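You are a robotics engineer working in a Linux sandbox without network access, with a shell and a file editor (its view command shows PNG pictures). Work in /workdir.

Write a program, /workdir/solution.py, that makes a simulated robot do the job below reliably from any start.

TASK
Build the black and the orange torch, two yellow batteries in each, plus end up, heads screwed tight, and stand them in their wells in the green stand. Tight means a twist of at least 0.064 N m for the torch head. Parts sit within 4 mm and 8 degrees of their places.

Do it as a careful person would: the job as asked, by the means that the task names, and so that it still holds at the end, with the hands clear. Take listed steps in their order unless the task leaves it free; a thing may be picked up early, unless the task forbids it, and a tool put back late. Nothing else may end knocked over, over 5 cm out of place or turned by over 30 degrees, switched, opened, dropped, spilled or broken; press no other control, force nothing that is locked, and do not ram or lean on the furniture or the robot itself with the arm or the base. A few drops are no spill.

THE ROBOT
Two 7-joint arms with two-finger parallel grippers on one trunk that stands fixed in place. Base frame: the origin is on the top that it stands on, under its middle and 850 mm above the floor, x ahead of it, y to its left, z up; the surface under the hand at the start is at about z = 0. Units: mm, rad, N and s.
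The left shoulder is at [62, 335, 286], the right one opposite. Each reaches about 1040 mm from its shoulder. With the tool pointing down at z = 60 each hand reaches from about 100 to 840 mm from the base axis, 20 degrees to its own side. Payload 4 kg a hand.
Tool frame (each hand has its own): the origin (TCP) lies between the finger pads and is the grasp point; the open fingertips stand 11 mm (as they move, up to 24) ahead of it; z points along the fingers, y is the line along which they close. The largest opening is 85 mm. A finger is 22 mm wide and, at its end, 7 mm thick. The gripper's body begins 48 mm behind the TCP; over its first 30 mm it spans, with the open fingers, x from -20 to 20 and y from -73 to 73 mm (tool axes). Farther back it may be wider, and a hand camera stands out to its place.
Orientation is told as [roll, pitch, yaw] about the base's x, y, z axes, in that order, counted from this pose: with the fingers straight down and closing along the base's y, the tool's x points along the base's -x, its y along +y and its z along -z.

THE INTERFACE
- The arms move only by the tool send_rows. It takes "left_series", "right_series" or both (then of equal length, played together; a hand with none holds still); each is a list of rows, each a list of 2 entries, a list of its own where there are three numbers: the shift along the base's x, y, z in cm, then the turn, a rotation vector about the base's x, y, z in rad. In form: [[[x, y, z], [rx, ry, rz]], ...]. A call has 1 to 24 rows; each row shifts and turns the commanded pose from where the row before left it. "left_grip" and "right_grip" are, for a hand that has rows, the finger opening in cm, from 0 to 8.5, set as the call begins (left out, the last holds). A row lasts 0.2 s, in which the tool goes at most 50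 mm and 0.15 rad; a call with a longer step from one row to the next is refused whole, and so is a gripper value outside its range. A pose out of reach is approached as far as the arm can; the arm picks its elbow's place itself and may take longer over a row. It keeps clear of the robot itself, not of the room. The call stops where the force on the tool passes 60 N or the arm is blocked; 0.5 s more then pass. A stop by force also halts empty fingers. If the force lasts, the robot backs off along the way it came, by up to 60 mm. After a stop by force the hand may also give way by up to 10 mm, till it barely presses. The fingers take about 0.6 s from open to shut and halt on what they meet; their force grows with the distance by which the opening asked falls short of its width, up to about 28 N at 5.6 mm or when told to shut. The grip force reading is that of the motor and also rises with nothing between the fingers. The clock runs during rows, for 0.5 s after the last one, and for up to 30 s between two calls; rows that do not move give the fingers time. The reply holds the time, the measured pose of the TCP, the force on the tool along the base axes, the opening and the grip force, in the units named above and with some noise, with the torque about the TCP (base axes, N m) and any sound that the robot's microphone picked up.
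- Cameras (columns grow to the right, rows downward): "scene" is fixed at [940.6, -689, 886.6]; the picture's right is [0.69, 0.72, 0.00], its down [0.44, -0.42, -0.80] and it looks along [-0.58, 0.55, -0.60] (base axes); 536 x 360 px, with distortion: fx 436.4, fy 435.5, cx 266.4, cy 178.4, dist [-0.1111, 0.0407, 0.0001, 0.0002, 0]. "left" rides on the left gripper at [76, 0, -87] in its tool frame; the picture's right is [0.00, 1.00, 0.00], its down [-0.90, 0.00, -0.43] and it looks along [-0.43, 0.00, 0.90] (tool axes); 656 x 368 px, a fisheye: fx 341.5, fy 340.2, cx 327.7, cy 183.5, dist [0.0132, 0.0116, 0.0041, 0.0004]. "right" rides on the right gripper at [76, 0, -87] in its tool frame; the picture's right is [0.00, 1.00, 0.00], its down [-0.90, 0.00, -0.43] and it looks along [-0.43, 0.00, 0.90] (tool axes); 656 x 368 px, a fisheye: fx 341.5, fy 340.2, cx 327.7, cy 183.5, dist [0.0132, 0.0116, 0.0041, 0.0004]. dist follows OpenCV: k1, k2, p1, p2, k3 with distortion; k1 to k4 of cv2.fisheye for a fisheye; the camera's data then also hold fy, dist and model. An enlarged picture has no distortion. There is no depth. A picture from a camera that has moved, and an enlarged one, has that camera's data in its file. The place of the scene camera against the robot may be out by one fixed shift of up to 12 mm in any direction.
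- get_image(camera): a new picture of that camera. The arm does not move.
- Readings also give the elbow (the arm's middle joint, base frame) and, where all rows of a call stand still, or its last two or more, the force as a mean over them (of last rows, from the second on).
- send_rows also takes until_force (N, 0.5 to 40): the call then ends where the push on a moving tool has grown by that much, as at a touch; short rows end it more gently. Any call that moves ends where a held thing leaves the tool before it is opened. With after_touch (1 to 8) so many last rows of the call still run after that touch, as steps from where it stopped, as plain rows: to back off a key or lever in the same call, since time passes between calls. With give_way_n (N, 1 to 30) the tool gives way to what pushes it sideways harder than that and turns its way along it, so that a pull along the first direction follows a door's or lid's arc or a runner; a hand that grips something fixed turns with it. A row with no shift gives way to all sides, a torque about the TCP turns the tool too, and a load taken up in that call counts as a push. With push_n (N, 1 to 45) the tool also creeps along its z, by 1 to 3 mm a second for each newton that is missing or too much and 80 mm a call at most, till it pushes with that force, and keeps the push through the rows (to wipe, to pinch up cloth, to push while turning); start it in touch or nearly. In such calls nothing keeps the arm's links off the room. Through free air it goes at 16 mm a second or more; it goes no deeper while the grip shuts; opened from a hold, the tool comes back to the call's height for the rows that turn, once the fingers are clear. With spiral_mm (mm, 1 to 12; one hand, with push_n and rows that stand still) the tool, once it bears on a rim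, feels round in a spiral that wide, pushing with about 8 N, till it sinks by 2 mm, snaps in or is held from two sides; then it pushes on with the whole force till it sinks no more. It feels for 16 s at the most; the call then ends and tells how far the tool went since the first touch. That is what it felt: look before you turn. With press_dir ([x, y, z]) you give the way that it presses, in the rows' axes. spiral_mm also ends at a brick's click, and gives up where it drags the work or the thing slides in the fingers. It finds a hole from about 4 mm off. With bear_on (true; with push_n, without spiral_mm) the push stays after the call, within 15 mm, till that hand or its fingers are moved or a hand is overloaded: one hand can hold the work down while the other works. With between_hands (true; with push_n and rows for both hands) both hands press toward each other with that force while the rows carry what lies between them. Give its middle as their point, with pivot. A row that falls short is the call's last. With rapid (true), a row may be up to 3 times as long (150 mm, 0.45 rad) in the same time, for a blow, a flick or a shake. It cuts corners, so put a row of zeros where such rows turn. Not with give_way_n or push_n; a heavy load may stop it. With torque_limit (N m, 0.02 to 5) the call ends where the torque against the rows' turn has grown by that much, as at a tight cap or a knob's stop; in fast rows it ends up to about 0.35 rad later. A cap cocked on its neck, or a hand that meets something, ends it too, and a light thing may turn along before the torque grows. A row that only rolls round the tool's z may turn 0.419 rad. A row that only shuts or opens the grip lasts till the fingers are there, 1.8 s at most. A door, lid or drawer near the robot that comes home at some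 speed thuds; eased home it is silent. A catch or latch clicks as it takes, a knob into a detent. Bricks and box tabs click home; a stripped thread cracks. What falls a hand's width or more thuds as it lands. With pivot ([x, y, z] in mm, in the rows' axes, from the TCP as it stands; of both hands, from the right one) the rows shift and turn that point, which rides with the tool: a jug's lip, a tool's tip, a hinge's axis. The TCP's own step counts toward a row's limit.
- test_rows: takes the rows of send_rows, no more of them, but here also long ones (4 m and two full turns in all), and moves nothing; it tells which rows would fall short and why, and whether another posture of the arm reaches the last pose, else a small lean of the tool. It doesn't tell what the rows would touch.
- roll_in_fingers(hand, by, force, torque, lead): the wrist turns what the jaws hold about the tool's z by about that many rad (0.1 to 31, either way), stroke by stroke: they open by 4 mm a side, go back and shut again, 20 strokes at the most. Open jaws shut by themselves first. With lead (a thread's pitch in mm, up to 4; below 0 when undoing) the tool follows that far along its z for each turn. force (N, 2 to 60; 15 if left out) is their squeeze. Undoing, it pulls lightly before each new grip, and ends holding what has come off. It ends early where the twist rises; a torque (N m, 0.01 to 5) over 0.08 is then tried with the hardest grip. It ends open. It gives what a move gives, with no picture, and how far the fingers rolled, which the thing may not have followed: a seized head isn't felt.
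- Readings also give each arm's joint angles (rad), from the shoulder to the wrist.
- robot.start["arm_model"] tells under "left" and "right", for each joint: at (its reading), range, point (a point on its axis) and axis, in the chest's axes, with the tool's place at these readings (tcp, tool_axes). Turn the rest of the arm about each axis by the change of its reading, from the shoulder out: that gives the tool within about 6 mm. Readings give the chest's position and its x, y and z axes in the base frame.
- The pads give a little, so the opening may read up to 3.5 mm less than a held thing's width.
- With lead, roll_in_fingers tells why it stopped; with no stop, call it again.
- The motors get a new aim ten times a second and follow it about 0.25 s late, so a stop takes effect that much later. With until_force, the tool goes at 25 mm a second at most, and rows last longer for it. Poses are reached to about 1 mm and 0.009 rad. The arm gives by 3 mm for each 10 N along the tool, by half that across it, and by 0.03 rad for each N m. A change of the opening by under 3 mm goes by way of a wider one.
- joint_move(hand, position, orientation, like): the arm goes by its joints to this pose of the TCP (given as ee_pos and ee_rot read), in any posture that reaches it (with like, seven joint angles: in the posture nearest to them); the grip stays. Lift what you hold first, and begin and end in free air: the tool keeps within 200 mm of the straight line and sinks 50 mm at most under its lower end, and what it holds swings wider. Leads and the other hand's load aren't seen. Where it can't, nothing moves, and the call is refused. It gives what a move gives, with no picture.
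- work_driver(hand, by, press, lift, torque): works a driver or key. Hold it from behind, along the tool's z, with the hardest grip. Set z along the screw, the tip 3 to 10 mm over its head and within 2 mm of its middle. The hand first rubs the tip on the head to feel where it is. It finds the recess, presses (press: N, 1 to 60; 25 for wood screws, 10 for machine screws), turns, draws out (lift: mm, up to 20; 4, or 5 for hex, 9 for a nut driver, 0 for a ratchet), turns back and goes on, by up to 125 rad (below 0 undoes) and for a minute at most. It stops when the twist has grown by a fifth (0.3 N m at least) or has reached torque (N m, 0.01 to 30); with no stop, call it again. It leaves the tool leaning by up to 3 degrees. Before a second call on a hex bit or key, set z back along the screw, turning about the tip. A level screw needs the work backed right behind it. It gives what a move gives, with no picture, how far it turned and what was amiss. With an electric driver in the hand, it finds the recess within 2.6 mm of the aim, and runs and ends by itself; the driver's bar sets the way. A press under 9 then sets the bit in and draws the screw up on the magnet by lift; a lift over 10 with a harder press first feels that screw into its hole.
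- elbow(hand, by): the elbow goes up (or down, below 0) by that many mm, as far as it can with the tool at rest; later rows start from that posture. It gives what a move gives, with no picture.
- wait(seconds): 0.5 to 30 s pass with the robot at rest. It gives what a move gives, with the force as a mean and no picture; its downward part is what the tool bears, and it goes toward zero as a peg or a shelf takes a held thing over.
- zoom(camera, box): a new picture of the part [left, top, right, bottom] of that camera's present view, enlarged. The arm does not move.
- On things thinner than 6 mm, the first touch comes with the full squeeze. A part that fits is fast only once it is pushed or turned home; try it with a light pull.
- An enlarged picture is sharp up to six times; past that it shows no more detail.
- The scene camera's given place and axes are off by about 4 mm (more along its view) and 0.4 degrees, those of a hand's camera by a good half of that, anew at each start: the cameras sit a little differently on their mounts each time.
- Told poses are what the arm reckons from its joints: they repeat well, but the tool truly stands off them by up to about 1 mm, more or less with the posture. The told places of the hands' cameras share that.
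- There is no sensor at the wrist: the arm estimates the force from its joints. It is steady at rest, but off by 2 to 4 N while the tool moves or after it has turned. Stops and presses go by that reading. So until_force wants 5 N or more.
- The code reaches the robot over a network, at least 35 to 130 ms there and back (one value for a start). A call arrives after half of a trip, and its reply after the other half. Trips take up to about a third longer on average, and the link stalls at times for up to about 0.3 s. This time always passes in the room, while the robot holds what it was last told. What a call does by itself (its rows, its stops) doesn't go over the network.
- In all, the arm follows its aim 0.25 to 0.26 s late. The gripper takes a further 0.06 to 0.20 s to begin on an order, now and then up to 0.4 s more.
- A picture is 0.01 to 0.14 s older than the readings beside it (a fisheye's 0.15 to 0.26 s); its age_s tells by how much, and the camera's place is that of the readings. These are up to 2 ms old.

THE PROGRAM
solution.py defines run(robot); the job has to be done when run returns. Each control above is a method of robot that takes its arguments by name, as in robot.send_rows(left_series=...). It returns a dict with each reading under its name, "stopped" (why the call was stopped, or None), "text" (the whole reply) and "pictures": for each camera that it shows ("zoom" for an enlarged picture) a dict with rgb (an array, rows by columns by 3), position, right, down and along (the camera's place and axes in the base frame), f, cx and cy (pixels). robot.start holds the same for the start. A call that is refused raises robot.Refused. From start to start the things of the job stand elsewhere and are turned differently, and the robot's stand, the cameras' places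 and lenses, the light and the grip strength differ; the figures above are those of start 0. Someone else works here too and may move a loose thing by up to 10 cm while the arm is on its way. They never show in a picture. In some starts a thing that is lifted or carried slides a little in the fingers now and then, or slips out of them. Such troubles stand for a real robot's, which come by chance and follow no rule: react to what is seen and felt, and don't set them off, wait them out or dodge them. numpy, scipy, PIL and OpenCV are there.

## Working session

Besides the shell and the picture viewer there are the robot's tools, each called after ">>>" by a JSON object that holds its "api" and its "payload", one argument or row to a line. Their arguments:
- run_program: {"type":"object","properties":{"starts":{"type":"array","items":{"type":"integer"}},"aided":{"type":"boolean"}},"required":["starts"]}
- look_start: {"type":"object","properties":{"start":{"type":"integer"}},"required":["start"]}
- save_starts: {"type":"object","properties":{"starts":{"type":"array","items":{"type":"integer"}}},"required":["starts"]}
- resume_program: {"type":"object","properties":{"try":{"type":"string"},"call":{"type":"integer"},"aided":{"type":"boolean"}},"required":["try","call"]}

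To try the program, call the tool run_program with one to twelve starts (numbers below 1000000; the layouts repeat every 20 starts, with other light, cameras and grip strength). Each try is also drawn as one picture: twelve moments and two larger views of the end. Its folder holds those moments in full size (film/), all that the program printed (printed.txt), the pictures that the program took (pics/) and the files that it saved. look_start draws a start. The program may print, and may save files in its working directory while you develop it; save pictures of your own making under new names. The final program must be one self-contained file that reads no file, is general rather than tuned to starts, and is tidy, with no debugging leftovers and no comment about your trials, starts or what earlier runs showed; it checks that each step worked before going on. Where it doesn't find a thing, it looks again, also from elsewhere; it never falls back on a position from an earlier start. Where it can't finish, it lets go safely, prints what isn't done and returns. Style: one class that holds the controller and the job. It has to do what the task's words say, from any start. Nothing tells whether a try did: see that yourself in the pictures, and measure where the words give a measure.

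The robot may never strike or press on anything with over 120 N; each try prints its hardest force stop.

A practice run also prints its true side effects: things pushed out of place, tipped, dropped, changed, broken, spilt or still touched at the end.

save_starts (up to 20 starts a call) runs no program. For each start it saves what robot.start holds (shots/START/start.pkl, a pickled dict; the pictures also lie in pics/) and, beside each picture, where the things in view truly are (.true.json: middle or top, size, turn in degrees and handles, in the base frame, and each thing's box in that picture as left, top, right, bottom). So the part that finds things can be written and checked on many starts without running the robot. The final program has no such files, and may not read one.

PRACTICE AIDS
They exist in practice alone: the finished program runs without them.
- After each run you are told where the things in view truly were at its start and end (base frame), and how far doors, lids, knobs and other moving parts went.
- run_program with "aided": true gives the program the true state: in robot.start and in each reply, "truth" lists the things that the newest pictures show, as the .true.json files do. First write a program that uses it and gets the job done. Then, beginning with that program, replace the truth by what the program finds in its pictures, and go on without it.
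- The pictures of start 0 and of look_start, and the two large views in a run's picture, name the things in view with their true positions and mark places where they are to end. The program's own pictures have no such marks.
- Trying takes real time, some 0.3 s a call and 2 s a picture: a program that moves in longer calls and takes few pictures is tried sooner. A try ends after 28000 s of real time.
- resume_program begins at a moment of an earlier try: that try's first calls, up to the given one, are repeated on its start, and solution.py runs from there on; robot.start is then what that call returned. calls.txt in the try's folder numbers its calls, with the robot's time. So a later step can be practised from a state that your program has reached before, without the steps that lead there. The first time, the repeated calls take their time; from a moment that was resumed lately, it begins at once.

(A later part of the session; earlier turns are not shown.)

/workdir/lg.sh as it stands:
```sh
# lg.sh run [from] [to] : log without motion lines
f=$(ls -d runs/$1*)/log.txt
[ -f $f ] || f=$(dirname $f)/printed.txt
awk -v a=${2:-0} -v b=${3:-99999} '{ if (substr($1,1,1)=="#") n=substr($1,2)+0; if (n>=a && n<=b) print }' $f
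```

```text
truly, at the start (base frame, mm): torch barrel middle [388.0, 120.0, 162.0], turned -81.0 degrees; long life battery middle [209.0, -205.0, 25.0], turned 78.0 degrees; long life battery middle [401.0, -267.0, 25.0], turned -93.0 degrees; torch barrel middle [228.0, -124.0, 61.0], turned 7.0 degrees; long life battery middle [29.0, -126.0, 25.0], turned 64.0 degrees; long life battery middle [285.0, 50.0, 25.0], turned 89.0 degrees; torch head middle [373.0, 27.0, 51.0], turned -90.0 degrees; torch head middle [273.0, -277.0, 15.0], turned -61.0 degrees; inspection lamp switch middle [525.0, -248.0, 441.0], turned to -18.0 degrees (shut -18.0, open 18.0); black torch switch middle [370.0, 115.0, 181.0], slid to -0.0 (shut 0.0, open 7.0); optical fibre middle [422.0, 124.0, 97.0]; optical fibre middle [399.0, -102.0, 60.0]; banana plug middle [498.0, 9.0, 6.0], turned -62.0 degrees; optical fibre middle [358.0, 159.0, 106.0]; sprung fixture plate middle [374.0, 95.0, 57.0], slid to -0.0 (shut 0.0, open 4.0); torch head middle [550.0, -458.0, 135.0], turned -82.0 degrees
truly, at the end (base frame, mm): torch barrel middle [445.0, -332.0, 67.0], turned -135.0 degrees; long life battery middle [445.0, -333.0, 97.0], turned 63.0 degrees; long life battery middle [444.0, -419.0, 47.0], turned -143.0 degrees; torch barrel middle [445.0, -417.0, 67.0], turned -150.0 degrees; long life battery middle [444.0, -418.0, 97.0], turned -53.0 degrees; long life battery middle [445.0, -333.0, 47.0], turned 51.0 degrees; torch head middle [446.0, -332.0, 133.0], turned 126.0 degrees; torch head middle [445.0, -418.0, 133.0], turned -131.0 degrees; tester contact slider middle [280.0, -627.0, 40.0], slid to 30.0 (shut 0.0, open 30.0); battery test button middle [242.0,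 -620.0, 26.0], slid to -0.0 (shut 0.0, open 3.0); battery tester middle [267.0, -585.0, 24.0], turned -90.0 degrees; rechargeable battery middle [295.0, -451.0, 29.0], turned -65.0 degrees; alkaline battery middle [243.0, -449.0, 29.0], turned -115.0 degrees; zinc carbon battery middle [347.0, -453.0, 29.0], turned -15.0 degrees; torch bulb middle [415.0, -560.0, 19.0], turned -90.0 degrees; blackened torch bulb middle [415.0, -600.0, 19.0], turned -90.0 degrees
truly, parts that move: inspection lamp switch turns from -18 (shut) to 18 (open) degrees: -18 at the start, -18 to -18 on the way, -18 at the end; black torch switch slides from 0 (shut) to 7 (open) mm: -0 at the start, -0 to -0 on the way, -0 at the end; sprung fixture plate slides from 0 (shut) to 4 (open) mm: -0 at the start, -0 to 0.8 on the way, -0 at the end; orange torch switch slides from 0 (shut) to 7 (open) mm: 0 at the start, 0 to 0 on the way, -0 at the end; limit switch roller lever turns from 0 (shut) to 9 (open) degrees: -0 at the start, -0 to 1.2 on the way, -0 at the end; blue torch switch slides from 0 (shut) to 7 (open) mm: 0 at the start, 0 to 0 on the way, 0 at the end; red torch switch slides from 0 (shut) to 7 (open) mm: 0 at the start, 0 to 0 on the way, 0 at the end; tester contact slider slides from 0 (shut) to 30 (open) mm: 30 at the start, 30 to 30 on the way, 30 at the end
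#314 Both torches are built and stand in their wells.

start 103: the program ran to its end; ended at 553 s after 309 calls; force stops 0; side effects: none; picture: runs/023_start103/film.png
truly, at the start (base frame, mm): torch barrel middle [338.0, 271.0, 162.0], turned -81.0 degrees; long life battery middle [119.0, -51.0, 25.0], turned 20.0 degrees; long life battery middle [215.0, 48.0, 25.0], turned 21.0 degrees; torch barrel middle [299.0, -130.0, 61.0], turned -44.0 degrees; long life battery middle [213.0, 200.0, 25.0], turned 135.0 degrees; long life battery middle [28.0, -136.0, 25.0], turned 139.0 degrees; torch head middle [323.0, 177.0, 51.0], turned -90.0 degrees; torch head middle [259.0, -57.0, 15.0], turned -81.0 degrees; inspection lamp switch middle [475.0, -98.0, 441.0], turned to -18.0 degrees (shut -18.0, open 18.0); black torch switch middle [320.0, 265.0, 181.0], slid to -0.0 (shut 0.0, open 7.0); optical fibre middle [372.0, 274.0, 97.0]; optical fibre middle [308.0, 309.0, 106.0]; sprung fixture plate middle [324.0, 245.0, 57.0], slid to -0.0 (shut 0.0, open 4.0); optical fibre middle [350.0, 48.0, 60.0]; torch head middle [500.0, -308.0, 135.0], turned -82.0 degrees; banana plug middle [448.0, 159.0, 6.0], turned -62.0 degrees
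truly, at the end (base frame, mm): torch barrel middle [337.0, 271.0, 162.0], turned -79.0 degrees; long life battery middle [119.0, -51.0, 25.0], turned 20.0 degrees; torch barrel middle [299.0, -130.0, 61.0], turned -44.0 degrees; long life battery middle [28.0, -136.0, 25.0], turned 139.0 degrees; torch head middle [343.0, 262.0, 231.0], turned -121.0 degrees; torch head middle [259.0, -57.0, 15.0], turned -81.0 degrees; tester contact slider middle [230.0, -477.0, 40.0], slid to 30.0 (shut 0.0, open 30.0); torch head middle [500.0, -438.0, 135.0], turned -87.0 degrees; battery test button middle [192.0, -470.0, 26.0], slid to -0.0 (shut 0.0, open 3.0); blackened torch bulb middle [365.0, -450.0, 19.0], turned -90.0 degrees; acrylic post middle [95.0, 566.0, 39.0], turned -90.0 degrees; acrylic post middle [95.0, 614.0, 39.0], turned -90.0 degrees; battery tester middle [218.0, -435.0, 24.0], turned -90.0 degrees; optical fibre middle [308.0, 309.0, 106.0]; torch bulb middle [365.0, -410.0, 19.0], turned -90.0 degrees; bulb rack middle [365.0, -430.0, 8.0], turned -90.0 degrees
truly, parts that move: inspection lamp switch turns from -18 (shut) to 18 (open) degrees: -18 at the start, -18 to -18 on the way, -18 at the end; black torch switch slides from 0 (shut) to 7 (open) mm: -0 at the start, -0 to -0 on the way, -0 at the end; sprung fixture plate slides from 0 (shut) to 4 (open) mm: -0 at the start, -0 to 0.4 on the way, -0 at the end; limit switch roller lever turns from 0 (shut) to 9 (open) degrees: -0 at the start, -0 to 0.4 on the way, -0 at the end; orange torch switch slides from 0 (shut) to 7 (open) mm: 0 at the start, 0 to 0 on the way, 0 at the end; blue torch switch slides from 0 (shut) to 7 (open) mm: 0 at the start, 0 to 0 on the way, 0 at the end; red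 torch switch slides from 0 (shut) to 7 (open) mm: 0 at the start, 0 to 0 on the way, 0 at the end; tester contact slider slides from 0 (shut) to 30 (open) mm: 30 at the start, 30 to 30 on the way, 30 at the end
#202 the black head is not where it was
#305 Stopped: not to be found: black head. Not done: screw on the black head; stand the black torch in its well; put the orange barrel in the tube; load the orange barrel; screw on the orange head; stand the orange torch in its well.
```

```bash
cd /workdir && ls && sh lg.sh 023_start103 110 215 | cut -c1-220
```

```text
core.py
dev
final.py
lg.sh
mk.sh
mk2.sh
mkdev.sh
mockall.sh
mont.py
pics
runs
shots
solution.py
src
src_bak1
src_bak2
src_bak3
src_bak4
src_bak5
st.sh
start0
tl.py
v
#110 t140         send l n1 p[282.4, 279.0, 312.3] F[0.8, 0.3, -2.0] w62.8 g0.0 e13 q {'left_grip': 6.26} 
#111 t142         send l n9 p[318.5, 178.8, 137.3] F[1.0, -1.3, -2.1] w62.8 g0.1 e11 q[0.6, 0.4, -0.0, 2.0, 0.1, 1.0, 0.3]  
#111 t142    examine left <black head [318.26 179.62  36.  ] [-0. -0. -1.]>
#112 t142       fit black head top [323.22 175.64  35.89] axis [ 0. -0. -1.] share 0.96 n 252
#112 t142       fit black head top [329.96 164.17  65.98] axis [-0.  0.  1.] share 0.35 n 191
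#112 t142     key None
#112 t142    plan_grasp <black head [323.25 175.58  36.  ] [-0. -0. -1.]> <seat black rim [344.   262.97 221.45]>
#112 t142     = <grasp left [323.25 175.58  67.34] z[-0.13  0.22 -0.97] x[ 0.48 -0.84 -0.26] o62.6 False>
#113 t144         send l n2 p[323.2, 176.2, 99.3] F[0.8, -0.3, -0.8] w62.8 g0.0 e7 q  
#114 t144         send l n1 p[322.4, 175.3, 99.3] F[0.9, 0.2, -1.7] w62.8 g0.1 e7 q  
#115 t145         send l n1 p[323.8, 175.9, 99.1] F[1.3, 0.7, -2.0] w62.8 g0.0 e7 q  
#116 t146         send l n1 p[323.3, 175.2, 99.1] F[0.7, 0.4, -2.5] w62.8 g0.0 e7 q  
#117 t148         send l n8 p[323.2, 176.1, 66.8] F[-0.6, -1.1, 0.4] w62.8 g0.1 e6 q[0.6, 0.6, -0.0, 2.1, 0.2, 0.8, 0.3] {'until_force': 7} 
#117 t148    take left <black head [323.25 175.58  36.  ] [-0. -0. -1.]> <black head [323.25 175.58  36.  ] [-0. -0. -1.]>
#118 t150         send l n1 p[323.3, 176.1, 67.1] F[-0.8, -1.1, 0.9] w42.8 g33.7 e6 q {'left_grip': 0.0} 
#118 t150     = True
#119 t151         send l n3 p[322.8, 175.8, 102.9] F[0.2, -0.9, 0.0] w42.8 g34.0 e8 q  
#119 t151   hand_over left
#120 t153         send l n7 p[355.7, 56.2, 227.9] F[2.1, 0.3, 0.2] w42.8 g33.4 e42 q[-0.0, 0.3, -0.3, 2.0, -0.7, 0.9, 1.2]  
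#121 t155         send l n6 p[379.1, -38.6, 329.9] F[3.0, -1.5, 0.3] w42.8 g33.3 e91 q[-0.2, 0.5, -0.5, 2.1, -1.4, 1.1, 2.0]  
#122 t158         join l n0 p[379.0, -38.1, 329.4] F[2.7, 0.2, 0.8] w42.8 g33.2 e6 q[0.2, 0.5, -0.0, 2.1, -1.5, 1.3, 2.0]  
#123 t159         send r n1 p[280.3, -579.4, 299.4] F[2.4, -2.4, -3.8] w65.2 g0.1 e4 q {'right_grip': 6.459999999999999} 
#124 t161         send r n9 p[306.6, -489.2, 307.1] F[2.1, -3.1, -3.0] w65.2 g0.1 e20 q[-0.6, 0.2, 0.4, 1.7, -0.3, 1.6, 0.4]  
#125 t163         join r n0 p[306.6, -489.2, 306.6] F[1.9, -2.5, -2.6] w65.2 g0.0 e4 q[-0.8, 0.2, 0.0, 1.7, -0.3, 1.5, 0.3]  
#126 t165         send r n9 p[334.2, -391.5, 316.4] F[1.4, -3.3, -0.9] w65.2 g0.1 e6 q[-0.7, 0.3, 0.1, 1.8, -0.6, 1.7, -0.7]  
#127 t168         send r n8 p[358.0, -310.2, 323.4] F[-3.4, -3.4, 2.0] w65.2 g0.0 e25 q[-0.6, 0.5, 0.2, 1.9, -0.8, 1.8, -1.6]  
#128 t170         send r n8 p[378.7, -239.0, 329.2] F[-5.2, -1.5, 2.0] w65.2 g0.1 e15 q[-0.5, 0.7, 0.1, 2.1, -1.0, 1.9, -2.4]  
#129 t171         send r n4 p[378.3, -134.4, 329.4] F[-6.2, 0.0, 3.5] w65.2 g0.1 e1 q[-0.3, 0.6, 0.0, 2.2, -1.2, 1.7, -2.4]  
#130 t171       fit black head top [378.26 -68.54 329.24] axis [ 0.03 -1.   -0.01] share 0.98 n 172
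#131 t173         send r n2 p[379.6, -99.3, 328.8] F[-6.6, -0.4, 2.2] w65.2 g0.0 e7 q  
#132 t173         send r n1 p[379.0, -99.5, 328.7] F[-5.8, -0.5, 1.6] w65.2 g0.1 e7 q  
#133 t176         send r n8 p[378.6, -67.7, 329.5] F[0.3, -0.3, -1.3] w65.2 g0.0 e13 q[-0.2, 0.6, -0.0, 2.2, -1.4, 1.6, -2.4] {'until_force': 7} 
#133 t176    take right <black head [323.25 175.58  36.  ] [-0. -0. -1.]> <black head [378.26 -68.54 329.24] [ 0.03 -1.   -0.01]>
#134 t177         send r n1 p[378.3, -67.6, 329.2] F[0.6, -0.2, -1.0] w42.8 g34.2 e13 q {'right_grip': 0.0} 
#134 t177     = True
#135 t178         send l n1 p[378.8, -38.1, 329.5] F[3.3, -0.7, 1.0] w64.3 g0.1 e6 q {'left_grip': 6.459999999999999} 
#136 t180         send l n3 p[390.1, 38.8, 347.7] F[3.4, -1.4, -0.1] w64.3 g0.1 e3 q  
#137 t182         send l n7 p[333.5, 309.2, 324.0] F[2.3, -0.6, -0.6] w64.3 g0.1 e10 q[-0.3, 0.1, 0.3, 1.9, -0.5, 1.6, 2.0]  
#138 t184         send l n7 p[280.0, 579.5, 299.9] F[-0.7, -0.6, 1.1] w64.3 g0.1 e9 q[-0.4, 0.1, 0.5, 1.8, -0.0, 1.3, 2.0]  
#139 t186         join l n0 p[280.2, 579.3, 299.8] F[0.5, 0.3, 0.8] w64.3 g0.1 e1 q[-0.7, 0.1, 0.1, 1.8, -0.0, 1.3, 2.0]  
#139 t186   insert right <seat black rim [344.   262.97 221.45]>
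#140 t188         send r n8 p[357.5, 54.8, 320.7] F[3.7, -1.4, -1.2] w42.8 g33.9 e17 q[0.3, 0.3, -0.1, 2.1, -1.3, 1.0, -2.3]  
#141 t190         send r n8 p[354.2, 147.1, 304.5] F[6.2, -2.0, -3.0] w42.8 g33.4 e22 q[0.7, 0.4, -0.2, 1.6, -0.6, 0.9, -2.3]  
#142 t192         send r n7 p[348.2, 255.0, 288.1] F[7.0, -1.5, -4.4] w42.8 g33.5 e14 q[1.0, 0.9, -0.1, 0.6, -0.0, 1.6, -2.1]  
#142 t192    gauge right
#143 t192       fit black head top [347.93 255.46 288.86] axis [ 0.08 -0.12  0.99] share 0.94 n 174
#143 t192     = True
#143 t192     hold <black head [-0.64  0.   -0.68] [ 0.01 -0.   -1.  ]> None
#144 t192       fit black rim top [346.28 257.72 220.65] axis [ 0.07 -0.12  0.99] share 0.65 n 63
#145 t194         send r n2 p[350.7, 250.3, 277.9] F[6.8, -0.4, -4.6] w42.8 g33.7 e15 q  
#146 t195         send r n1 p[348.8, 252.4, 255.9] F[7.2, -2.1, -5.4] w42.8 g33.9 e16 q  
#147 t196         send r n1 p[349.1, 253.4, 254.9] F[7.7, -2.6, -5.5] w42.8 g34.2 e16 q  
#147 t196    lower right <seat black rim [346.29 257.72 220.65]> 8.90
#148 t198         send r n8 p[349.4, 254.7, 250.3] F[0.9, 1.8, 2.1] w42.8 g33.5 e15 q[1.0, 0.9, -0.1, 0.7, -0.0, 1.5, -2.1] {'until_force': 5} STOP stopped in row 7 (right hand): the force on the tool changed by as much 
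#149 t199         send r n5 p[349.4, 254.5, 250.0] F[0.0, -0.7, 2.2] w42.8 g33.6 e15 q[1.0, 0.9, -0.1, 0.7, -0.0, 1.5, -2.1] {'until_force': 5} STOP stopped in row 4 (right hand): the force on the tool changed by as much
#149 t199     = -0.34
#149 t199    feel_in right <seat black rim [346.29 257.72 220.65]>
#150 t216         send r n3 p[344.7, 254.5, 250.3] F[0.5, -2.7, 3.1] w42.8 g33.7 e15 q {'push_n': 4, 'spiral_mm': 4} 
#150 t216         >> ['the right tool went since the first touch: [-4.8, 0.0, 0.4]']
#150 t216    feel_in right <seat black rim [346.29 257.72 220.65]>
#151 t233         send r n3 p[346.4, 259.8, 244.4] F[-2.1, -0.6, 1.7] w42.8 g33.3 e14 q {'push_n': 4, 'spiral_mm': 4} STOP stopped in row 3 (right hand): it sank and bears again, or is held from two sides; the commanded 
#151 t233         >> ['the right tool went since the first touch: [1.9, 5.2, -6.0]']
#151 t233    feel_in right <seat black rim [346.29 257.72 220.65]>
#152 t250         send r n3 p[344.3, 262.1, 243.9] F[2.8, -11.5, 3.4] w42.8 g33.8 e12 q {'push_n': 4, 'spiral_mm': 4} 
#152 t250         >> ['the right tool went since the first touch: [-2.5, 2.3, -0.2]']
#153 t252         send r n1 p[344.0, 261.8, 243.3] F[-1.1, -1.2, -0.2] w58.3 g0.1 e11 q {'right_grip': 5.86} 
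#154 t253         send r n3 p[342.9, 262.5, 286.6] F[-0.1, -1.3, -0.9] w58.3 g0.0 e11 q  
#154 t253   sits <black head [323.25 175.58  36.  ] [-0. -0. -1.]> <seat black rim [346.29 257.72 220.65]> 7.40
#154 t253    confirm <black head [347.9  255.02 243.03] [ 0.07 -0.12  0.99]>
#155 t255         send r n5 p[349.5, 234.6, 312.2] F[0.6, -0.5, -0.6] w58.3 g0.1 e14 q[1.1, 0.7, -0.1, 0.9, 0.1, 1.4, -1.8]  
#156 t255       fit black lens top [343.52 261.92 244.24] axis [ 0.07 -0.12  0.99] share 0.93 n 151
#157 t257         send r n8 p[347.8, 245.9, 313.2] F[0.6, -1.2, -1.1] w58.3 g0.1 e34 q[1.0, 0.7, -0.3, 0.9, 0.2, 1.4, -0.9]  
#158 t259         send r n7 p[343.4, 255.3, 315.4] F[0.3, -1.0, -0.5] w58.3 g0.1 e49 q[1.0, 0.7, -0.4, 0.8, 0.3, 1.4, -0.1]  
#159 t261         join r n0 p[343.4, 255.1, 315.3] F[0.8, -0.8, -0.9] w58.3 g0.1 e9 q[1.1, 0.7, -0.0, 0.8, 0.1, 1.4, 0.0]  
#160 t261       fit black lens top [344.09 260.63 244.03] axis [ 0.07 -0.12  0.99] share 0.92 n 153
#161 t263         send r n7 p[354.1, 237.7, 322.7] F[0.2, -0.1, -0.5] w58.3 g0.1 e30 q[1.0, 0.7, -0.2, 0.9, 0.2, 1.4, 0.8]  
#162 t265         send r n6 p[362.2, 222.8, 328.1] F[-1.8, 0.3, 1.6] w58.3 g0.0 e48 q[0.9, 0.6, -0.4, 1.0, 0.2, 1.3, 1.5]  
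#163 t267         join r n0 p[362.3, 223.2, 328.3] F[-1.5, 1.3, 0.2] w58.3 g0.1 e5 q[1.1, 0.6, 0.0, 1.0, -0.0, 1.3, 1.6]  
#164 t267       fit black lens top [344.27 261.12 244.06] axis [ 0.07 -0.12  0.99] share 0.77 n 152
#164 t267     = False
#164 t267    = False
#164 t267   pick <black head None [ 0.07 -0.12  0.99]> <seat black rim [346.29 257.72 220.65]>
#164 t267    search [<black head None [ 0.07 -0.12  0.99]>]
#165 t267     recognise right [346.83 256.81  45.  ] [<black head None [ 0.07 -0.12  0.99]>] 110
#166 t267       fit black head top [269.99 160.46  57.4 ] axis [1.   0.01 0.  ] share 0.59 n 93
#166 t267       fit black head top [264.74 152.61  19.93] axis [ 0.92 -0.1  -0.38] share 0.51 n 172
#166 t267      = False
#166 t267     recognise right [550. 590.  25.] [<black head None [ 0.07 -0.12  0.99]>] 16
#167 t267       fit black head top [556.2  577.28  30.11] axis [-0.  0.  1.] share 0.46 n 193
#167 t267       fit black head top [566.12 579.96  21.41] axis [ 0.82  0.57 -0.01] share 0.47 n 250
#167 t267      = False
#167 t267     recognise right [540. 618.  25.] [<black head None [ 0.07 -0.12  0.99]>] 16
#168 t267      = False
#168 t267     recognise right [558. 562.  25.] [<black head None [ 0.07 -0.12  0.99]>] 16
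#169 t267       fit black head top [555.95 577.42  30.19] axis [0. 0. 1.] share 0.50 n 193
#169 t267       fit black head top [566.17 580.4   21.3 ] axis [0.82 0.57 0.  ] share 0.48 n 250
#169 t267      = False
#169 t267     recognise right [438.   8.  25.] [<black head None [ 0.07 -0.12  0.99]>] 16
#170 t267       fit black head top [465.15  21.01  21.2 ] axis [ 0.99  0.1  -0.09] share 0.45 n 230
#170 t267      = False
#170 t267     recognise right [446. 268.  25.] [<black head None [ 0.07 -0.12  0.99]>] 16
#171 t267       fit black head top [470.32 268.48  21.26] axis [0.82 0.58 0.01] share 0.47 n 225
#171 t267      = False
#171 t267     recognise right [576. 212.  25.] [<black head None [ 0.07 -0.12  0.99]>] 16
#172 t267       fit black head top [594.33 224.64  30.05] axis [-0. -0.  1.] share 0.54 n 191
#172 t267       fit black head top [584.93 218.94  -0.98] axis [ 0. -0. -1.] share 0.50 n 250
#172 t267       fit black head top [587.34 204.33  21.38] axis [ 0.82 -0.57 -0.01] share 0.47 n 244
#172 t267      = False
#172 t267     recognise right [578. 590.  25.] [<black head None [ 0.07 -0.12  0.99]>] 16
#173 t267      = False
#174 t278         send r n8 p[210.8, 198.5, 294.1] F[-1.7, 1.3, 3.2] w58.3 g0.0 e31 q[1.2, 0.6, -0.2, 1.1, 0.1, 1.4, 2.2]  
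#175 t278     recognise right [346.83 256.81  45.  ] [<black head None [ 0.07 -0.12  0.99]>] 110
#176 t278       fit black head top [442.73 215.12  21.22] axis [0.81 0.58 0.01] share 0.46 n 227
#176 t278      = False
#176 t278     recognise right [632. 434.  25.] [<black head None [ 0.07 -0.12  0.99]>] 16
#177 t278       fit black head top [644.61 447.27  21.4 ] axis [ 0.9  -0.44 -0.01] share 0.54 n 199
#177 t278      = False
#178 t286         send r n9 p[304.4, 192.9, 293.2] F[-1.2, 0.1, 0.8] w58.3 g0.1 e3 q[1.1, 0.6, 0.0, 1.1, -0.1, 1.3, 1.3]  
#179 t288         send r n9 p[399.5, 188.2, 292.7] F[0.5, -0.2, -1.5] w58.3 g0.3 e24 q[1.0, 0.6, 0.2, 1.1, -0.3, 1.3, 0.5]  
#180 t291         send r n8 p[480.6, 183.4, 290.9] F[1.4, -1.9, -1.3] w58.3 g0.0 e43 q[0.9, 0.7, 0.4, 1.0, -0.6, 1.3, -0.2]  
#181 t293         join r n0 p[480.5, 183.3, 291.1] F[1.2, -1.6, -1.1] w58.3 g0.0 e5 q[0.8, 0.7, 0.0, 1.0, -0.3, 1.2, -0.4]  
#182 t293     recognise right [346.83 256.81  45.  ] [<black head None [ 0.07 -0.12  0.99]>] 110
#183 t293      = False
#183 t293     recognise right [592.  74.  25.] [<black head None [ 0.07 -0.12  0.99]>] 16
#184 t293      = False
#184 t293     recognise right [396.  72.  25.] [<black head None [ 0.07 -0.12  0.99]>] 16
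#185 t293       fit black head top [365.75  63.82  24.33] axis [-0.85 -0.5   0.16] share 0.54 n 134
#185 t293      = False
#185 t293     recognise right [112. 600.  25.] [<black head None [ 0.07 -0.12  0.99]>] 16
#186 t293       fit black head top [105.11 624.69  30.17] axis [ 0. -0.  1.] share 0.55 n 197
#186 t293       fit black head top [104.3  625.68  -0.39] axis [-0. -0. -1.] share 0.53 n 242
#186 t293       fit black head top [ 92.35 618.49  21.22] axis [-1.    0.05  0.  ] share 0.54 n 248
#186 t293      = False
#186 t293     recognise right [118. 552.  25.] [<black head None [ 0.07 -0.12  0.99]>] 16
#187 t293       fit black head top [120.32 576.28  21.36] axis [-0.34  0.94 -0.01] share 0.45 n 250
#187 t293      = False
#187 t293     recognise right [592. 210.  25.] [<black head None [ 0.07 -0.12  0.99]>] 16
#188 t293       fit black head top [593.67 193.17  21.34] axis [ 0.96 -0.29  0.01] share 0.45 n 119
#188 t293      = False
#189 t304         send r n8 p[270.2, -42.1, 299.9] F[1.6, -1.3, -1.9] w58.3 g0.1 e5 q[0.8, 0.0, -0.0, 1.9, -0.2, 1.1, -0.4]  
#190 t306         send r n7 p[277.0, -314.9, 300.3] F[0.1, -1.2, -1.1] w58.3 g0.1 e43 q[0.3, -0.2, 0.3, 2.1, -0.0, 1.3, -0.5]  
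#191 t309         join r n0 p[276.7, -314.9, 300.4] F[0.4, 0.4, -1.9] w58.3 g0.1 e6 q[-0.1, -0.2, 0.0, 2.1, -0.1, 1.3, -0.4]  
#192 t312         send r n7 p[280.9, -579.5, 300.3] F[-0.8, 0.4, 0.1] w58.3 g0.0 e8 q[-0.5, 0.1, 0.4, 1.8, -0.0, 1.3, -0.4]  
#193 t315         join r n0 p[280.9, -579.7, 300.3] F[-0.3, -0.8, -0.8] w58.3 g0.1 e5 q[-0.8, 0.1, 0.0, 1.8, -0.0, 1.3, -0.4]  
#194 t317         send l n9 p[343.0, 483.6, 299.6] F[0.5, -0.1, 2.3] w64.3 g0.1 e4 q[-0.5, 0.1, 0.0, 1.8, -0.0, 1.3, 0.5]  
#195 t320         send l n9 p[404.7, 388.9, 298.9] F[0.6, -0.3, 1.6] w64.3 g0.1 e7 q[-0.2, 0.1, -0.0, 1.7, -0.0, 1.3, -1.0]  
#196 t320     recognise left [346.83 256.81  45.  ] [<black head None [ 0.07 -0.12  0.99]>] 110
#197 t320      = False
#197 t320     recognise left [174. -16.  25.] [<black head None [ 0.07 -0.12  0.99]>] 16
#198 t320       fit black head top [181.44 -20.56  21.33] axis [ 0.68 -0.73 -0.  ] share 0.49 n 219
#198 t320      = False
#198 t320     recognise left [556. 108.  25.] [<black head None [ 0.07 -0.12  0.99]>] 16
#199 t320       fit black head top [553.07 105.27  -0.43] axis [-0.  0. -1.] share 0.51 n 248
#199 t320       fit black head top [577.69 116.21  21.28] axis [ 1. -0. -0.] share 0.64 n 118
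#199 t320      = True
#199 t320    examine_end <black head [577.69 116.21  21.28] [ 1. -0. -0.]>
#200 t328         send l n6 p[508.2, 245.4, 195.8] F[-0.4, -0.6, 2.4] w64.3 g0.1 e33 q[0.0, 0.6, -0.2, 1.5, 0.1, 1.3, -0.7]  
#201 t329         send l n5 p[604.5, 115.4, 101.1] F[-0.1, -1.0, 1.4] w64.3 g0.1 e43 q[0.2, 1.1, -0.3, 0.8, 0.2, 1.6, -0.4]  
#201 t329     examine left <black head [577.69 116.21  21.28] [ 1. -0. -0.]>
#202 t329       fit black head top [588.36 122.67  21.48] axis [ 0.99 -0.1  -0.  ] share 0.44 n 197
#202 t329       fit black head top [549.38 104.75  21.29] axis [-0.97 -0.24 -0.  ] share 0.32 n 248
the black head is not where it was
#202 t329   pick <black head None [ 1. -0. -0.]> <seat black rim [346.29 257.72 220.65]>
#202 t329    search [<black head None [ 1. -0. -0.]>]
#203 t329     recognise left [562.69 116.26  45.  ] [<black head None [ 1. -0. -0.]>] 110
#204 t329      = False
#204 t329     recognise left [418.  84.  25.] [<black head None [ 1. -0. -0.]>] 16
#205 t329       fit black head top [402.55  97.25  30.01] axis [-0.  0.  1.] share 0.47 n 200
#205 t329      = False
#205 t329     recognise left [632.  34.  25.] [<black head None [ 1. -0. -0.]>] 16
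#206 t329      = False
#206 t329     recognise left [632.   6.  25.] [<black head None [ 1. -0. -0.]>] 16
#207 t329      = False
#207 t329     recognise left [612. 198.  25.] [<black head None [ 1. -0. -0.]>] 16
#208 t329      = False
#208 t329     recognise left [632. -22.  25.] [<black head None [ 1. -0. -0.]>] 16
#209 t329      = False
#209 t329     recognise left [632. -50.  25.] [<black head None [ 1. -0. -0.]>] 16
#210 t329      = False
#211 t342         send l n8 p[487.5, 116.2, 195.2] F[0.2, -0.2, 1.0] w64.3 g0.0 e98 q[0.1, 0.7, -0.6, 1.4, 0.3, 1.3, 0.3]  
#212 t345         join l n0 p[487.6, 115.7, 195.7] F[0.0, -0.6, 0.1] w64.3 g0.0 e7 q[0.4, 0.6, -0.0, 1.4, -0.1, 1.3, 0.6]  
#213 t347         send l n7 p[388.2, 116.3, 275.5] F[0.0, -1.6, -1.5] w64.3 g0.1 e28 q[0.4, 0.3, -0.3, 1.6, 0.0, 1.3, 1.3]  
#214 t349         send l n7 p[429.2, 60.8, 299.0] F[0.9, -1.8, -3.4] w64.3 g0.0 e49 q[0.4, 0.4, -0.4, 1.4, 0.2, 1.3, 2.0]  
#215 t351         join l n0 p[429.1, 60.5, 298.8] F[1.0, -1.7, -4.0] w64.3 g0.0 e3 q[0.7, 0.4, 0.0, 1.4, 0.0, 1.3, 2.1]  
```

```bash
cd /workdir && wc -l src/*.py && cat src/d_find.py
```

```text
  222 src/a_head.py
  430 src/b_vision.py
  441 src/c_control.py
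  284 src/d_find.py
  493 src/e_job.py
    4 src/f_run.py
 1874 total
    # Finding things

    def find_stand(self):
        """Finds the green stand and from it the bench's furniture. The hands keep high and near the robot."""
        for x in (290.0, 220.0, 150.0):
            for hand in HANDS:
                self.move(hand, self.position(hand) * [0, 1, 1] + [x, 0, 0])
            for camera in ('right', 'left', 'scene'):
                wells = self.spot_wells(camera)
                if wells is not None:
                    return self.lay_out(*wells)
        raise Trouble('the green stand is not to be seen')

    def spot_wells(self, camera):
        """The middles of the orange and the black well, or None if this camera does not show them."""
        places, masks = colour_map(self.picture(camera), WELL_TOP)
        radius = 2 * np.hypot(*np.mgrid[-20:21, -20:21])
        ring, disc = (np.abs(radius - 23.5) < 4).astype(float), (radius < 40).astype(float)
        rings = (cv2.filter2D(masks['orange'].astype(float), -1, 2 * ring / ring.sum() - 2 * disc / disc.sum())
                 + cv2.filter2D(masks['green'].astype(float), -1, disc / disc.sum()))
        peak = np.unravel_index(np.argmax(rings), rings.shape)
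        directions = around(UP, 90)
        cells = np.array(peak)[::-1] + np.linspace(15, 60, 30)[:, None, None] * directions[:, 1::-1]
        toward = directions[np.argmax(np.convolve(np.tile(sample(masks['green'].astype(np.float32), cells).sum(axis=0), 3),
                                                  np.hanning(15), 'same')[90:180])]
        guesses = places[peak] + np.outer([0, WELL_SPACING], toward)
        view = self.close_up(camera, guesses, 50)
        orange, black = (fit_standing(view, OUTLINES[name], guess, UP, 20, doubt=4)
                         for name, guess in zip(('orange well', 'black well'), guesses))
        if min(orange.share, black.share) < 0.5 or abs(norm(black.top - orange.top) - WELL_SPACING) > 4:
            return None
        return orange.top, black.top

    def lay_out(self, orange, black):
        """Places the bench's furniture from its two wells."""
        origin, yaw = (orange + black) * [0.5, 0.5, 0], angle_about(UP, np.array([0.0, 1.0, 0.0]), black - orange)
        axes = turn(yaw * UP)
        boxes = FURNITURE + [0, 0, 0, 0, yaw, 0, 0, 0]
        boxes[:, :2] = origin[:2] + boxes[:, :2] @ axes[:2, :2].T
        self.boxes = np.vstack([MAST, boxes])
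        self.wells = {colour: Seat(colour + ' well', top, UP, WELL_DEPTH, True)
                      for colour, top in (('orange', orange), ('black', black))}
        self.tube = Seat('tube', origin + axes @ TUBE_MOUTH, axes @ unit(TUBE_AXIS), 122 - FINGER_REACH - 4, False)
        self.nest = origin + axes @ NEST

    def calibrate(self, hand, name, top, axis):
        """Works out how the hand's camera sits, from views all round an outline of known level.

        Returns the outline's fit and the views.
        """
        outline, views, tops = OUTLINES[name], [], []
        self.park(OTHER[hand])
        way = 1 if self.present_roll(hand) < 0 else -1
        for roll, height in ((-2.3, 120), (-1.9, 50), (-0.5, 50), (0.9, 50), (1.3, 120)):
            rises, rolls = (values.ravel() for values in np.meshgrid(np.arange(0.0, 100, 20), [0, -0.25, 0.25]))
            positions = top + np.outer(height + rises, axis)
            axes = self.rolled(hand, positions, 0 * positions - axis, way * roll + rolls)
            clear = self.room(hand, positions, axes, self.opening(hand)) > 12
            if clear.any():
                self.go(hand, positions, axes, np.where(clear, rises / 20 + 2 * np.abs(rolls), np.inf))
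                view = self.close_up(hand, top, 36)
                found = fit_standing(view, outline, top, axis, 16, doubt=5)
                if found.share > 0.4:
                    views.append(view)
                    tops.append(top := found.top)
        found = fit_mount(views, tops, outline, axis) if len(views) >= 3 else None
        if found is None or found.share < 0.5:
            raise Trouble(f'the {name} is not to be seen')
        self.camera[hand] = remounted(dict(self.camera[hand], tool=np.eye(3)), found.mount)
        return found, [remounted(view, found.mount) for view in views]

    def floors(self, point, span):
        """The levels of the bench and of the furniture's plates within span of a point."""
        plates = (beside_boxes(point, self.boxes) < span) & (self.boxes[:, 7] > 20) & (self.boxes[:, 7] <= WELL_TOP)
        return np.unique(np.append(self.boxes[plates, 7], 0.0))

    def lookouts(self, near):
        """Yields cameras in turn, each from another place: first those that show a point, then all over the bench."""
        yield from (hand for hand in HANDS if hand not in self.parked)
        middle = self.wells['black'].top * [0, 0.5, 0]
        spots = [middle + [x, y, 0] for x in (170, 450) for y in (-60, 220)]
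        looks = [(spot, 0 if spot[0] < 300 else 2) for spot in spots] + [(spot, side) for side in (1, 3) for spot in spots]
        if near is not None:
            looks = [(near * [1, 1, 0], side) for side in (2, 0, 1, 3)] + looks
        for spot, side in looks:
            bearings = side * np.pi / 2 + np.array([0, -0.4, 0.4])
            directions = unit(np.column_stack([np.cos(bearings), np.sin(bearings), np.full(3, 1.7)]))
            try:
                yield self.vantage(spot, directions, 440)
            except Trouble:
                continue

    def search(self, wanted):
        """Looks from one place after another until the parts are found."""
        refused, near = [], wanted[0].near
        for camera in self.lookouts(near):
            view = self.picture(camera)
            places, masks = colour_map(view, 25.0)
            for colour in sorted({part.colour for part in wanted}):
                missing = [part for part in wanted if part.colour == colour]
                if colour == 'black' and near is not None and inside(view, project(view, near * [1, 1, 0])):
                    self.recognise(camera, near * [1, 1, 0] + 45 * UP, missing, 110)
                tries = 0
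                for spot in self.patches(places, masks[colour], near, 420 if colour == 'black' else np.inf):
                    missing = [part for part in missing if part.top is None]
                    if not missing or tries == 8:
                        break
                    if not self.explained(view, spot, colour) and sum(norm(spot - other) < 20 for other in refused) < 2:
                        tries += 1
                        if not self.recognise(camera, spot, missing, 16):
                            refused.append(spot)
            wanted = [part for part in wanted if part.top is None]
            if not wanted:
                return
        raise Missing('not to be found: ' + ', '.join(map(str, wanted)))

    @staticmethod
    def patches(places, mask, near, radius):
        """The middles of the patches in a mask that lie within a radius of near, the likeliest first."""
        cover = cv2.GaussianBlur(mask.astype(np.float32), (0, 0), 3.0)
        rank = np.where(cover > 0.45, cv2.GaussianBlur(cover, (0, 0), 3.0), -np.inf)
        if near is not None:
            away = norm(aside(places - near, UP))
            rank = np.where(away < radius, rank - away / 1500, -np.inf)
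        for _ in range(150):
            peak = np.unravel_index(np.argmax(rank), rank.shape)
            if not np.isfinite(rank[peak]):
                return
            yield places[peak]
            rank[max(peak[0] - 13, 0):peak[0] + 14, max(peak[1] - 13, 0):peak[1] + 14] = -np.inf

    def explained(self, view, spot, colour):
        """Whether what shows at a spot is a known part, the furniture or the robot."""
        rises = np.arange(0.0, 430, 6)
        sight = spot + np.outer((rises + 4 - spot[2]) / (view['eye'][2] - spot[2]), view['eye'] - spot)
        boxes = self.boxes if colour == 'black' else self.boxes[len(MAST):]
        boxes = boxes[boxes[:, 7] > (20 if colour == 'black' else 38)]
        known = [spheres + [0, 0, 0, 5] for spheres in self.loose_spheres()]
        return (box_distances(sight, boxes).min() < 3 or hidden(view, spot[None])[0]
                or bool(known) and behind(view['eye'], sight[0], np.concatenate(known)))

    def recognise(self, camera, spot, candidates, span):
        """Looks closely at a spot and gives its place to the one of the candidate parts that is there, if any.

        A part that has not been handled yet is likely to stand upright; for another pose it has to fit very well.
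        """
        view = self.close_up(camera, spot, span + 0.7 * max(part.length for part in candidates) + 15)
        ray = (view['eye'] - spot) / (view['eye'] - spot)[2]
        kinds = {part.kind: part for part in candidates if part.top is None}.values()
        others = [other.middle for other in self.parts if other.top is not None and not self.holder(other)]
        results = []
        for axes, enough in (([UP], 0.74), ([-UP], 0.8), (around(UP, 48), 1.0)):
            for part in kinds:
                for floor in self.floors(spot + 20 * ray, span):
                    found = self.try_poses(view, part, spot, ray, floor, axes, span)
                    pose = replace(part, top=found.top, axis=found.axis)
                    least = 0.8 if part.near is None and pose.axis[2] < 0.9 else 0.62
                    if (found.share > least and self.may_rest(pose) and all(norm(other - pose.middle) > 20 for other in others)
                            and sum(norm(place - pose.middle) < 20 for place in part.missed) < 2):
                        results.append((found, part))
            if any(found.share > enough and found.count > 80 for found, _ in results):
                break
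        if results:
            found, part = max(results, key=lambda result: result[0].score)
            part.top, part.axis, part.key = found.top, found.axis, None
        return bool(results)

    def may_rest(self, part):
        """Whether a part could rest as it is: flat on the bench or a plate, or leaning on the furniture."""
        if part.lying and abs(part.axis[2]) > 0.1:
            return -12 < box_gaps(part.spheres(), self.boxes[self.boxes[:, 7] > 10]) < 5
        return abs(self.floors(part.middle, 0).max() - part.floor) < 5

    def try_poses(self, view, part, spot, ray, floor, axes, span):
        """The best fit of a part that rests on a floor, along one of these axes, where the ray through spot meets it."""
        outline, lying, guesses = OUTLINES[str(part)], len(axes) > 1, []
        level = floor + (part.mean_radius if lying else part.length / 2)
        for axis in axes:
            smear = (axis - ray * axis[2]) * part.length / 2 + [1e-3, 0, 0]
            shifts = grid(unit(smear) * max(norm(smear), span), span * np.cross(UP, unit(smear)), step=2.2)
            guesses.append((spot + ray * (level - spot[2]) + axis * part.length / 2, axis, shifts))
        if lying and span > 50:
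            guesses = guesses[::4]
        _, top, axis = match(view, outline, guesses, 2.2)
        if lying:
            return self.fit_fallen(view, replace(part, top=top, axis=axis), 5, 0.15)
        return fit_standing(view, outline, top, axis, 5, doubt=3)

    def fit_fallen(self, view, part, span, sweep):
        """Fits a lying part about as it is told or, where that is clearly better, as leaning on the furniture."""
        found = fit_lying(view, part.outline, part.top, part.axis, part.length, span, sweep)
        if 0.25 < found.share < 0.8 and box_gaps(part.spheres(), self.boxes[self.boxes[:, 7] > 10]) < 25:
            leaning = fit_leaning(view, part.outline, found, part.mean_radius, part.length)
            pose = replace(part, top=leaning.top, axis=leaning.axis)
            if leaning.share > max(found.share + 0.12, 0.7) and pose.lying and self.may_rest(pose):
                return leaning
        return found

    def examine(self, hand, part):
        """Measures a part anew from close by; it is lost if it is not about where it was.

        Where an end faces the camera, this also tells which end it is.
        """
        view = self.close_up(hand, [part.top] if part.sunk else [part.top, part.foot], part.radius + 18)
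        sight = view['eye'] - part.middle
        end_shows = abs(sight @ part.axis) - part.length / 2 > 0.4 * norm(aside(sight, part.axis))
        fits = [self.fit_fallen(view, pose, 14, 0.25) if part.lying
                else replace(fit_standing(view, part.outline, pose.top, pose.axis, 7 if part.sunk else 16), axis=pose.axis)
                for pose in ([part, part.reversed] if end_shows and not part.sunk else [part])]
        found = max(fits, key=lambda found: found.score)
        if found.share > 0.5:
            part.top, part.axis = found.top, found.axis
            part.key = find_tab(view, part) if part.kind == 'barrel' and not part.lying else None
        elif not (part.sunk and self.confirm(part)):
            part.missed.append(part.middle)
            part.lose()
            raise Trouble(f'the {part} is not where it was')

    def examine_end(self, part):
        """Examines a lying part from beyond one of its ends."""
        side = np.cross(UP, part.axis)
        directions = unit([end * part.axis + off * side + UP for end in (-1, 1) for off in (0, -0.4, 0.4)])
        self.examine(self.vantage(part.middle, directions, 170 + 0.8 * part.length), part)

    def confirm(self, part):
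        """Looks, from up to three sides, whether a part that should sit in something does so."""
        directions = unit(part.axis + 0.45 * around(part.axis, 12))
        for _ in range(3):
            view = self.close_up(self.vantage(part.top, directions, 180), part.top, part.radius + 14)
            found = fit_standing(view, part.outline, part.top, part.axis, 7)
            if found.share > 0.55 and norm(found.top - part.top) < 4.5:
                part.top = found.top
                return True
            directions = directions[angle(directions, view['eye'] - part.top) > 0.5]
        return False

    def sits(self, part, seat, depth):
        """Whether the part is seen to sit in a seat, that deep."""
        dropped_at = part.near if part.top is None else None
        part.top, part.axis, part.sunk = seat.top + (part.length - depth) * seat.axis, seat.axis, depth
        if not self.confirm(part):
            part.lose(dropped_at)
        return part.top is not None

    def count_batteries(self, barrel):
        """Looks down the bore: the higher the topmost battery's bright cap, the more of the bore it fills."""
        hand = self.vantage(barrel.top, barrel.axis[None], 170)
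        view = self.close_up(hand, barrel.top, 26)
        found = fit_standing(view, barrel.outline, barrel.top, barrel.axis, 8)
        if found.share < 0.4:
            raise Trouble(f'the {barrel} is not to be seen')
        barrel.top = found.top
        directions, radii = around(barrel.axis, 48), np.arange(0.25, 14, 0.5)
        white = np.median(sample(view['rgb'], project(view, (barrel.top - 14 * barrel.axis + 19.5 * directions)[None]))[..., 1:])
        bore = sample(view['rgb'], project(view, barrel.top + radii[:, None, None] * directions))[..., 1:].mean(axis=-1)
        filled = np.average(np.mean(bore > 0.55 * white, axis=1), weights=radii)
        return int(filled > 0.14) + int(filled > 0.55)

    def gauge(self, hand):
        """Measures how the part now sits in the hand. Returns whether that could be seen."""
        part, pivot, closing = self.load(hand), self.position(hand), self.axes(hand)[:, 1]
        view = self.close_up(hand, [part.top, part.foot], part.radius + 12)
        outline, side = OUTLINES[str(part)], np.cross(closing, part.axis)
        turns = np.array([0.03 * closing, 0.01 * side])
        found = fit([view], outline, part.top, part.axis, np.array([side, 0.5 * closing, 4 * part.axis]), turns,
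                    reaches=(3.0, 1.5, 0.8, 0.5))
        if found.share < 0.7:
            shifts = grid(9 * side, 20 * part.axis, step=1.0)
            sag = angle_about(closing, part.axis, UP) * self.by_top(hand)
            pivoted = np.arange(min(sag, 0) - 0.45, max(sag, 0) + 0.45, 2 / part.length)
            guesses = [(pivot + rotation @ (part.top - pivot), rotation @ part.axis, shifts)
                       for rotation in turn(np.outer(pivoted, closing))]
            _, top, axis = match(view, outline, guesses, 1.0)
            slid = fit([view], outline, top, axis, np.array([4 * side, 0.5 * closing, 4 * axis]), 2 * turns)
            found = slid if slid.share > max(found.share + 0.1, 0.72) else found
        if found.share < 0.4:
            return False
        part.top, part.axis = found.top, found.axis
        key = find_tab(view, part) if part.kind == 'barrel' else None
        if key is not None:
            part.key = unit(key + part.key) if part.key is not None and angle(key, part.key) < 0.07 else key
        self.hold[hand] = part.gripped(pivot, self.axes(hand))
        return True
```

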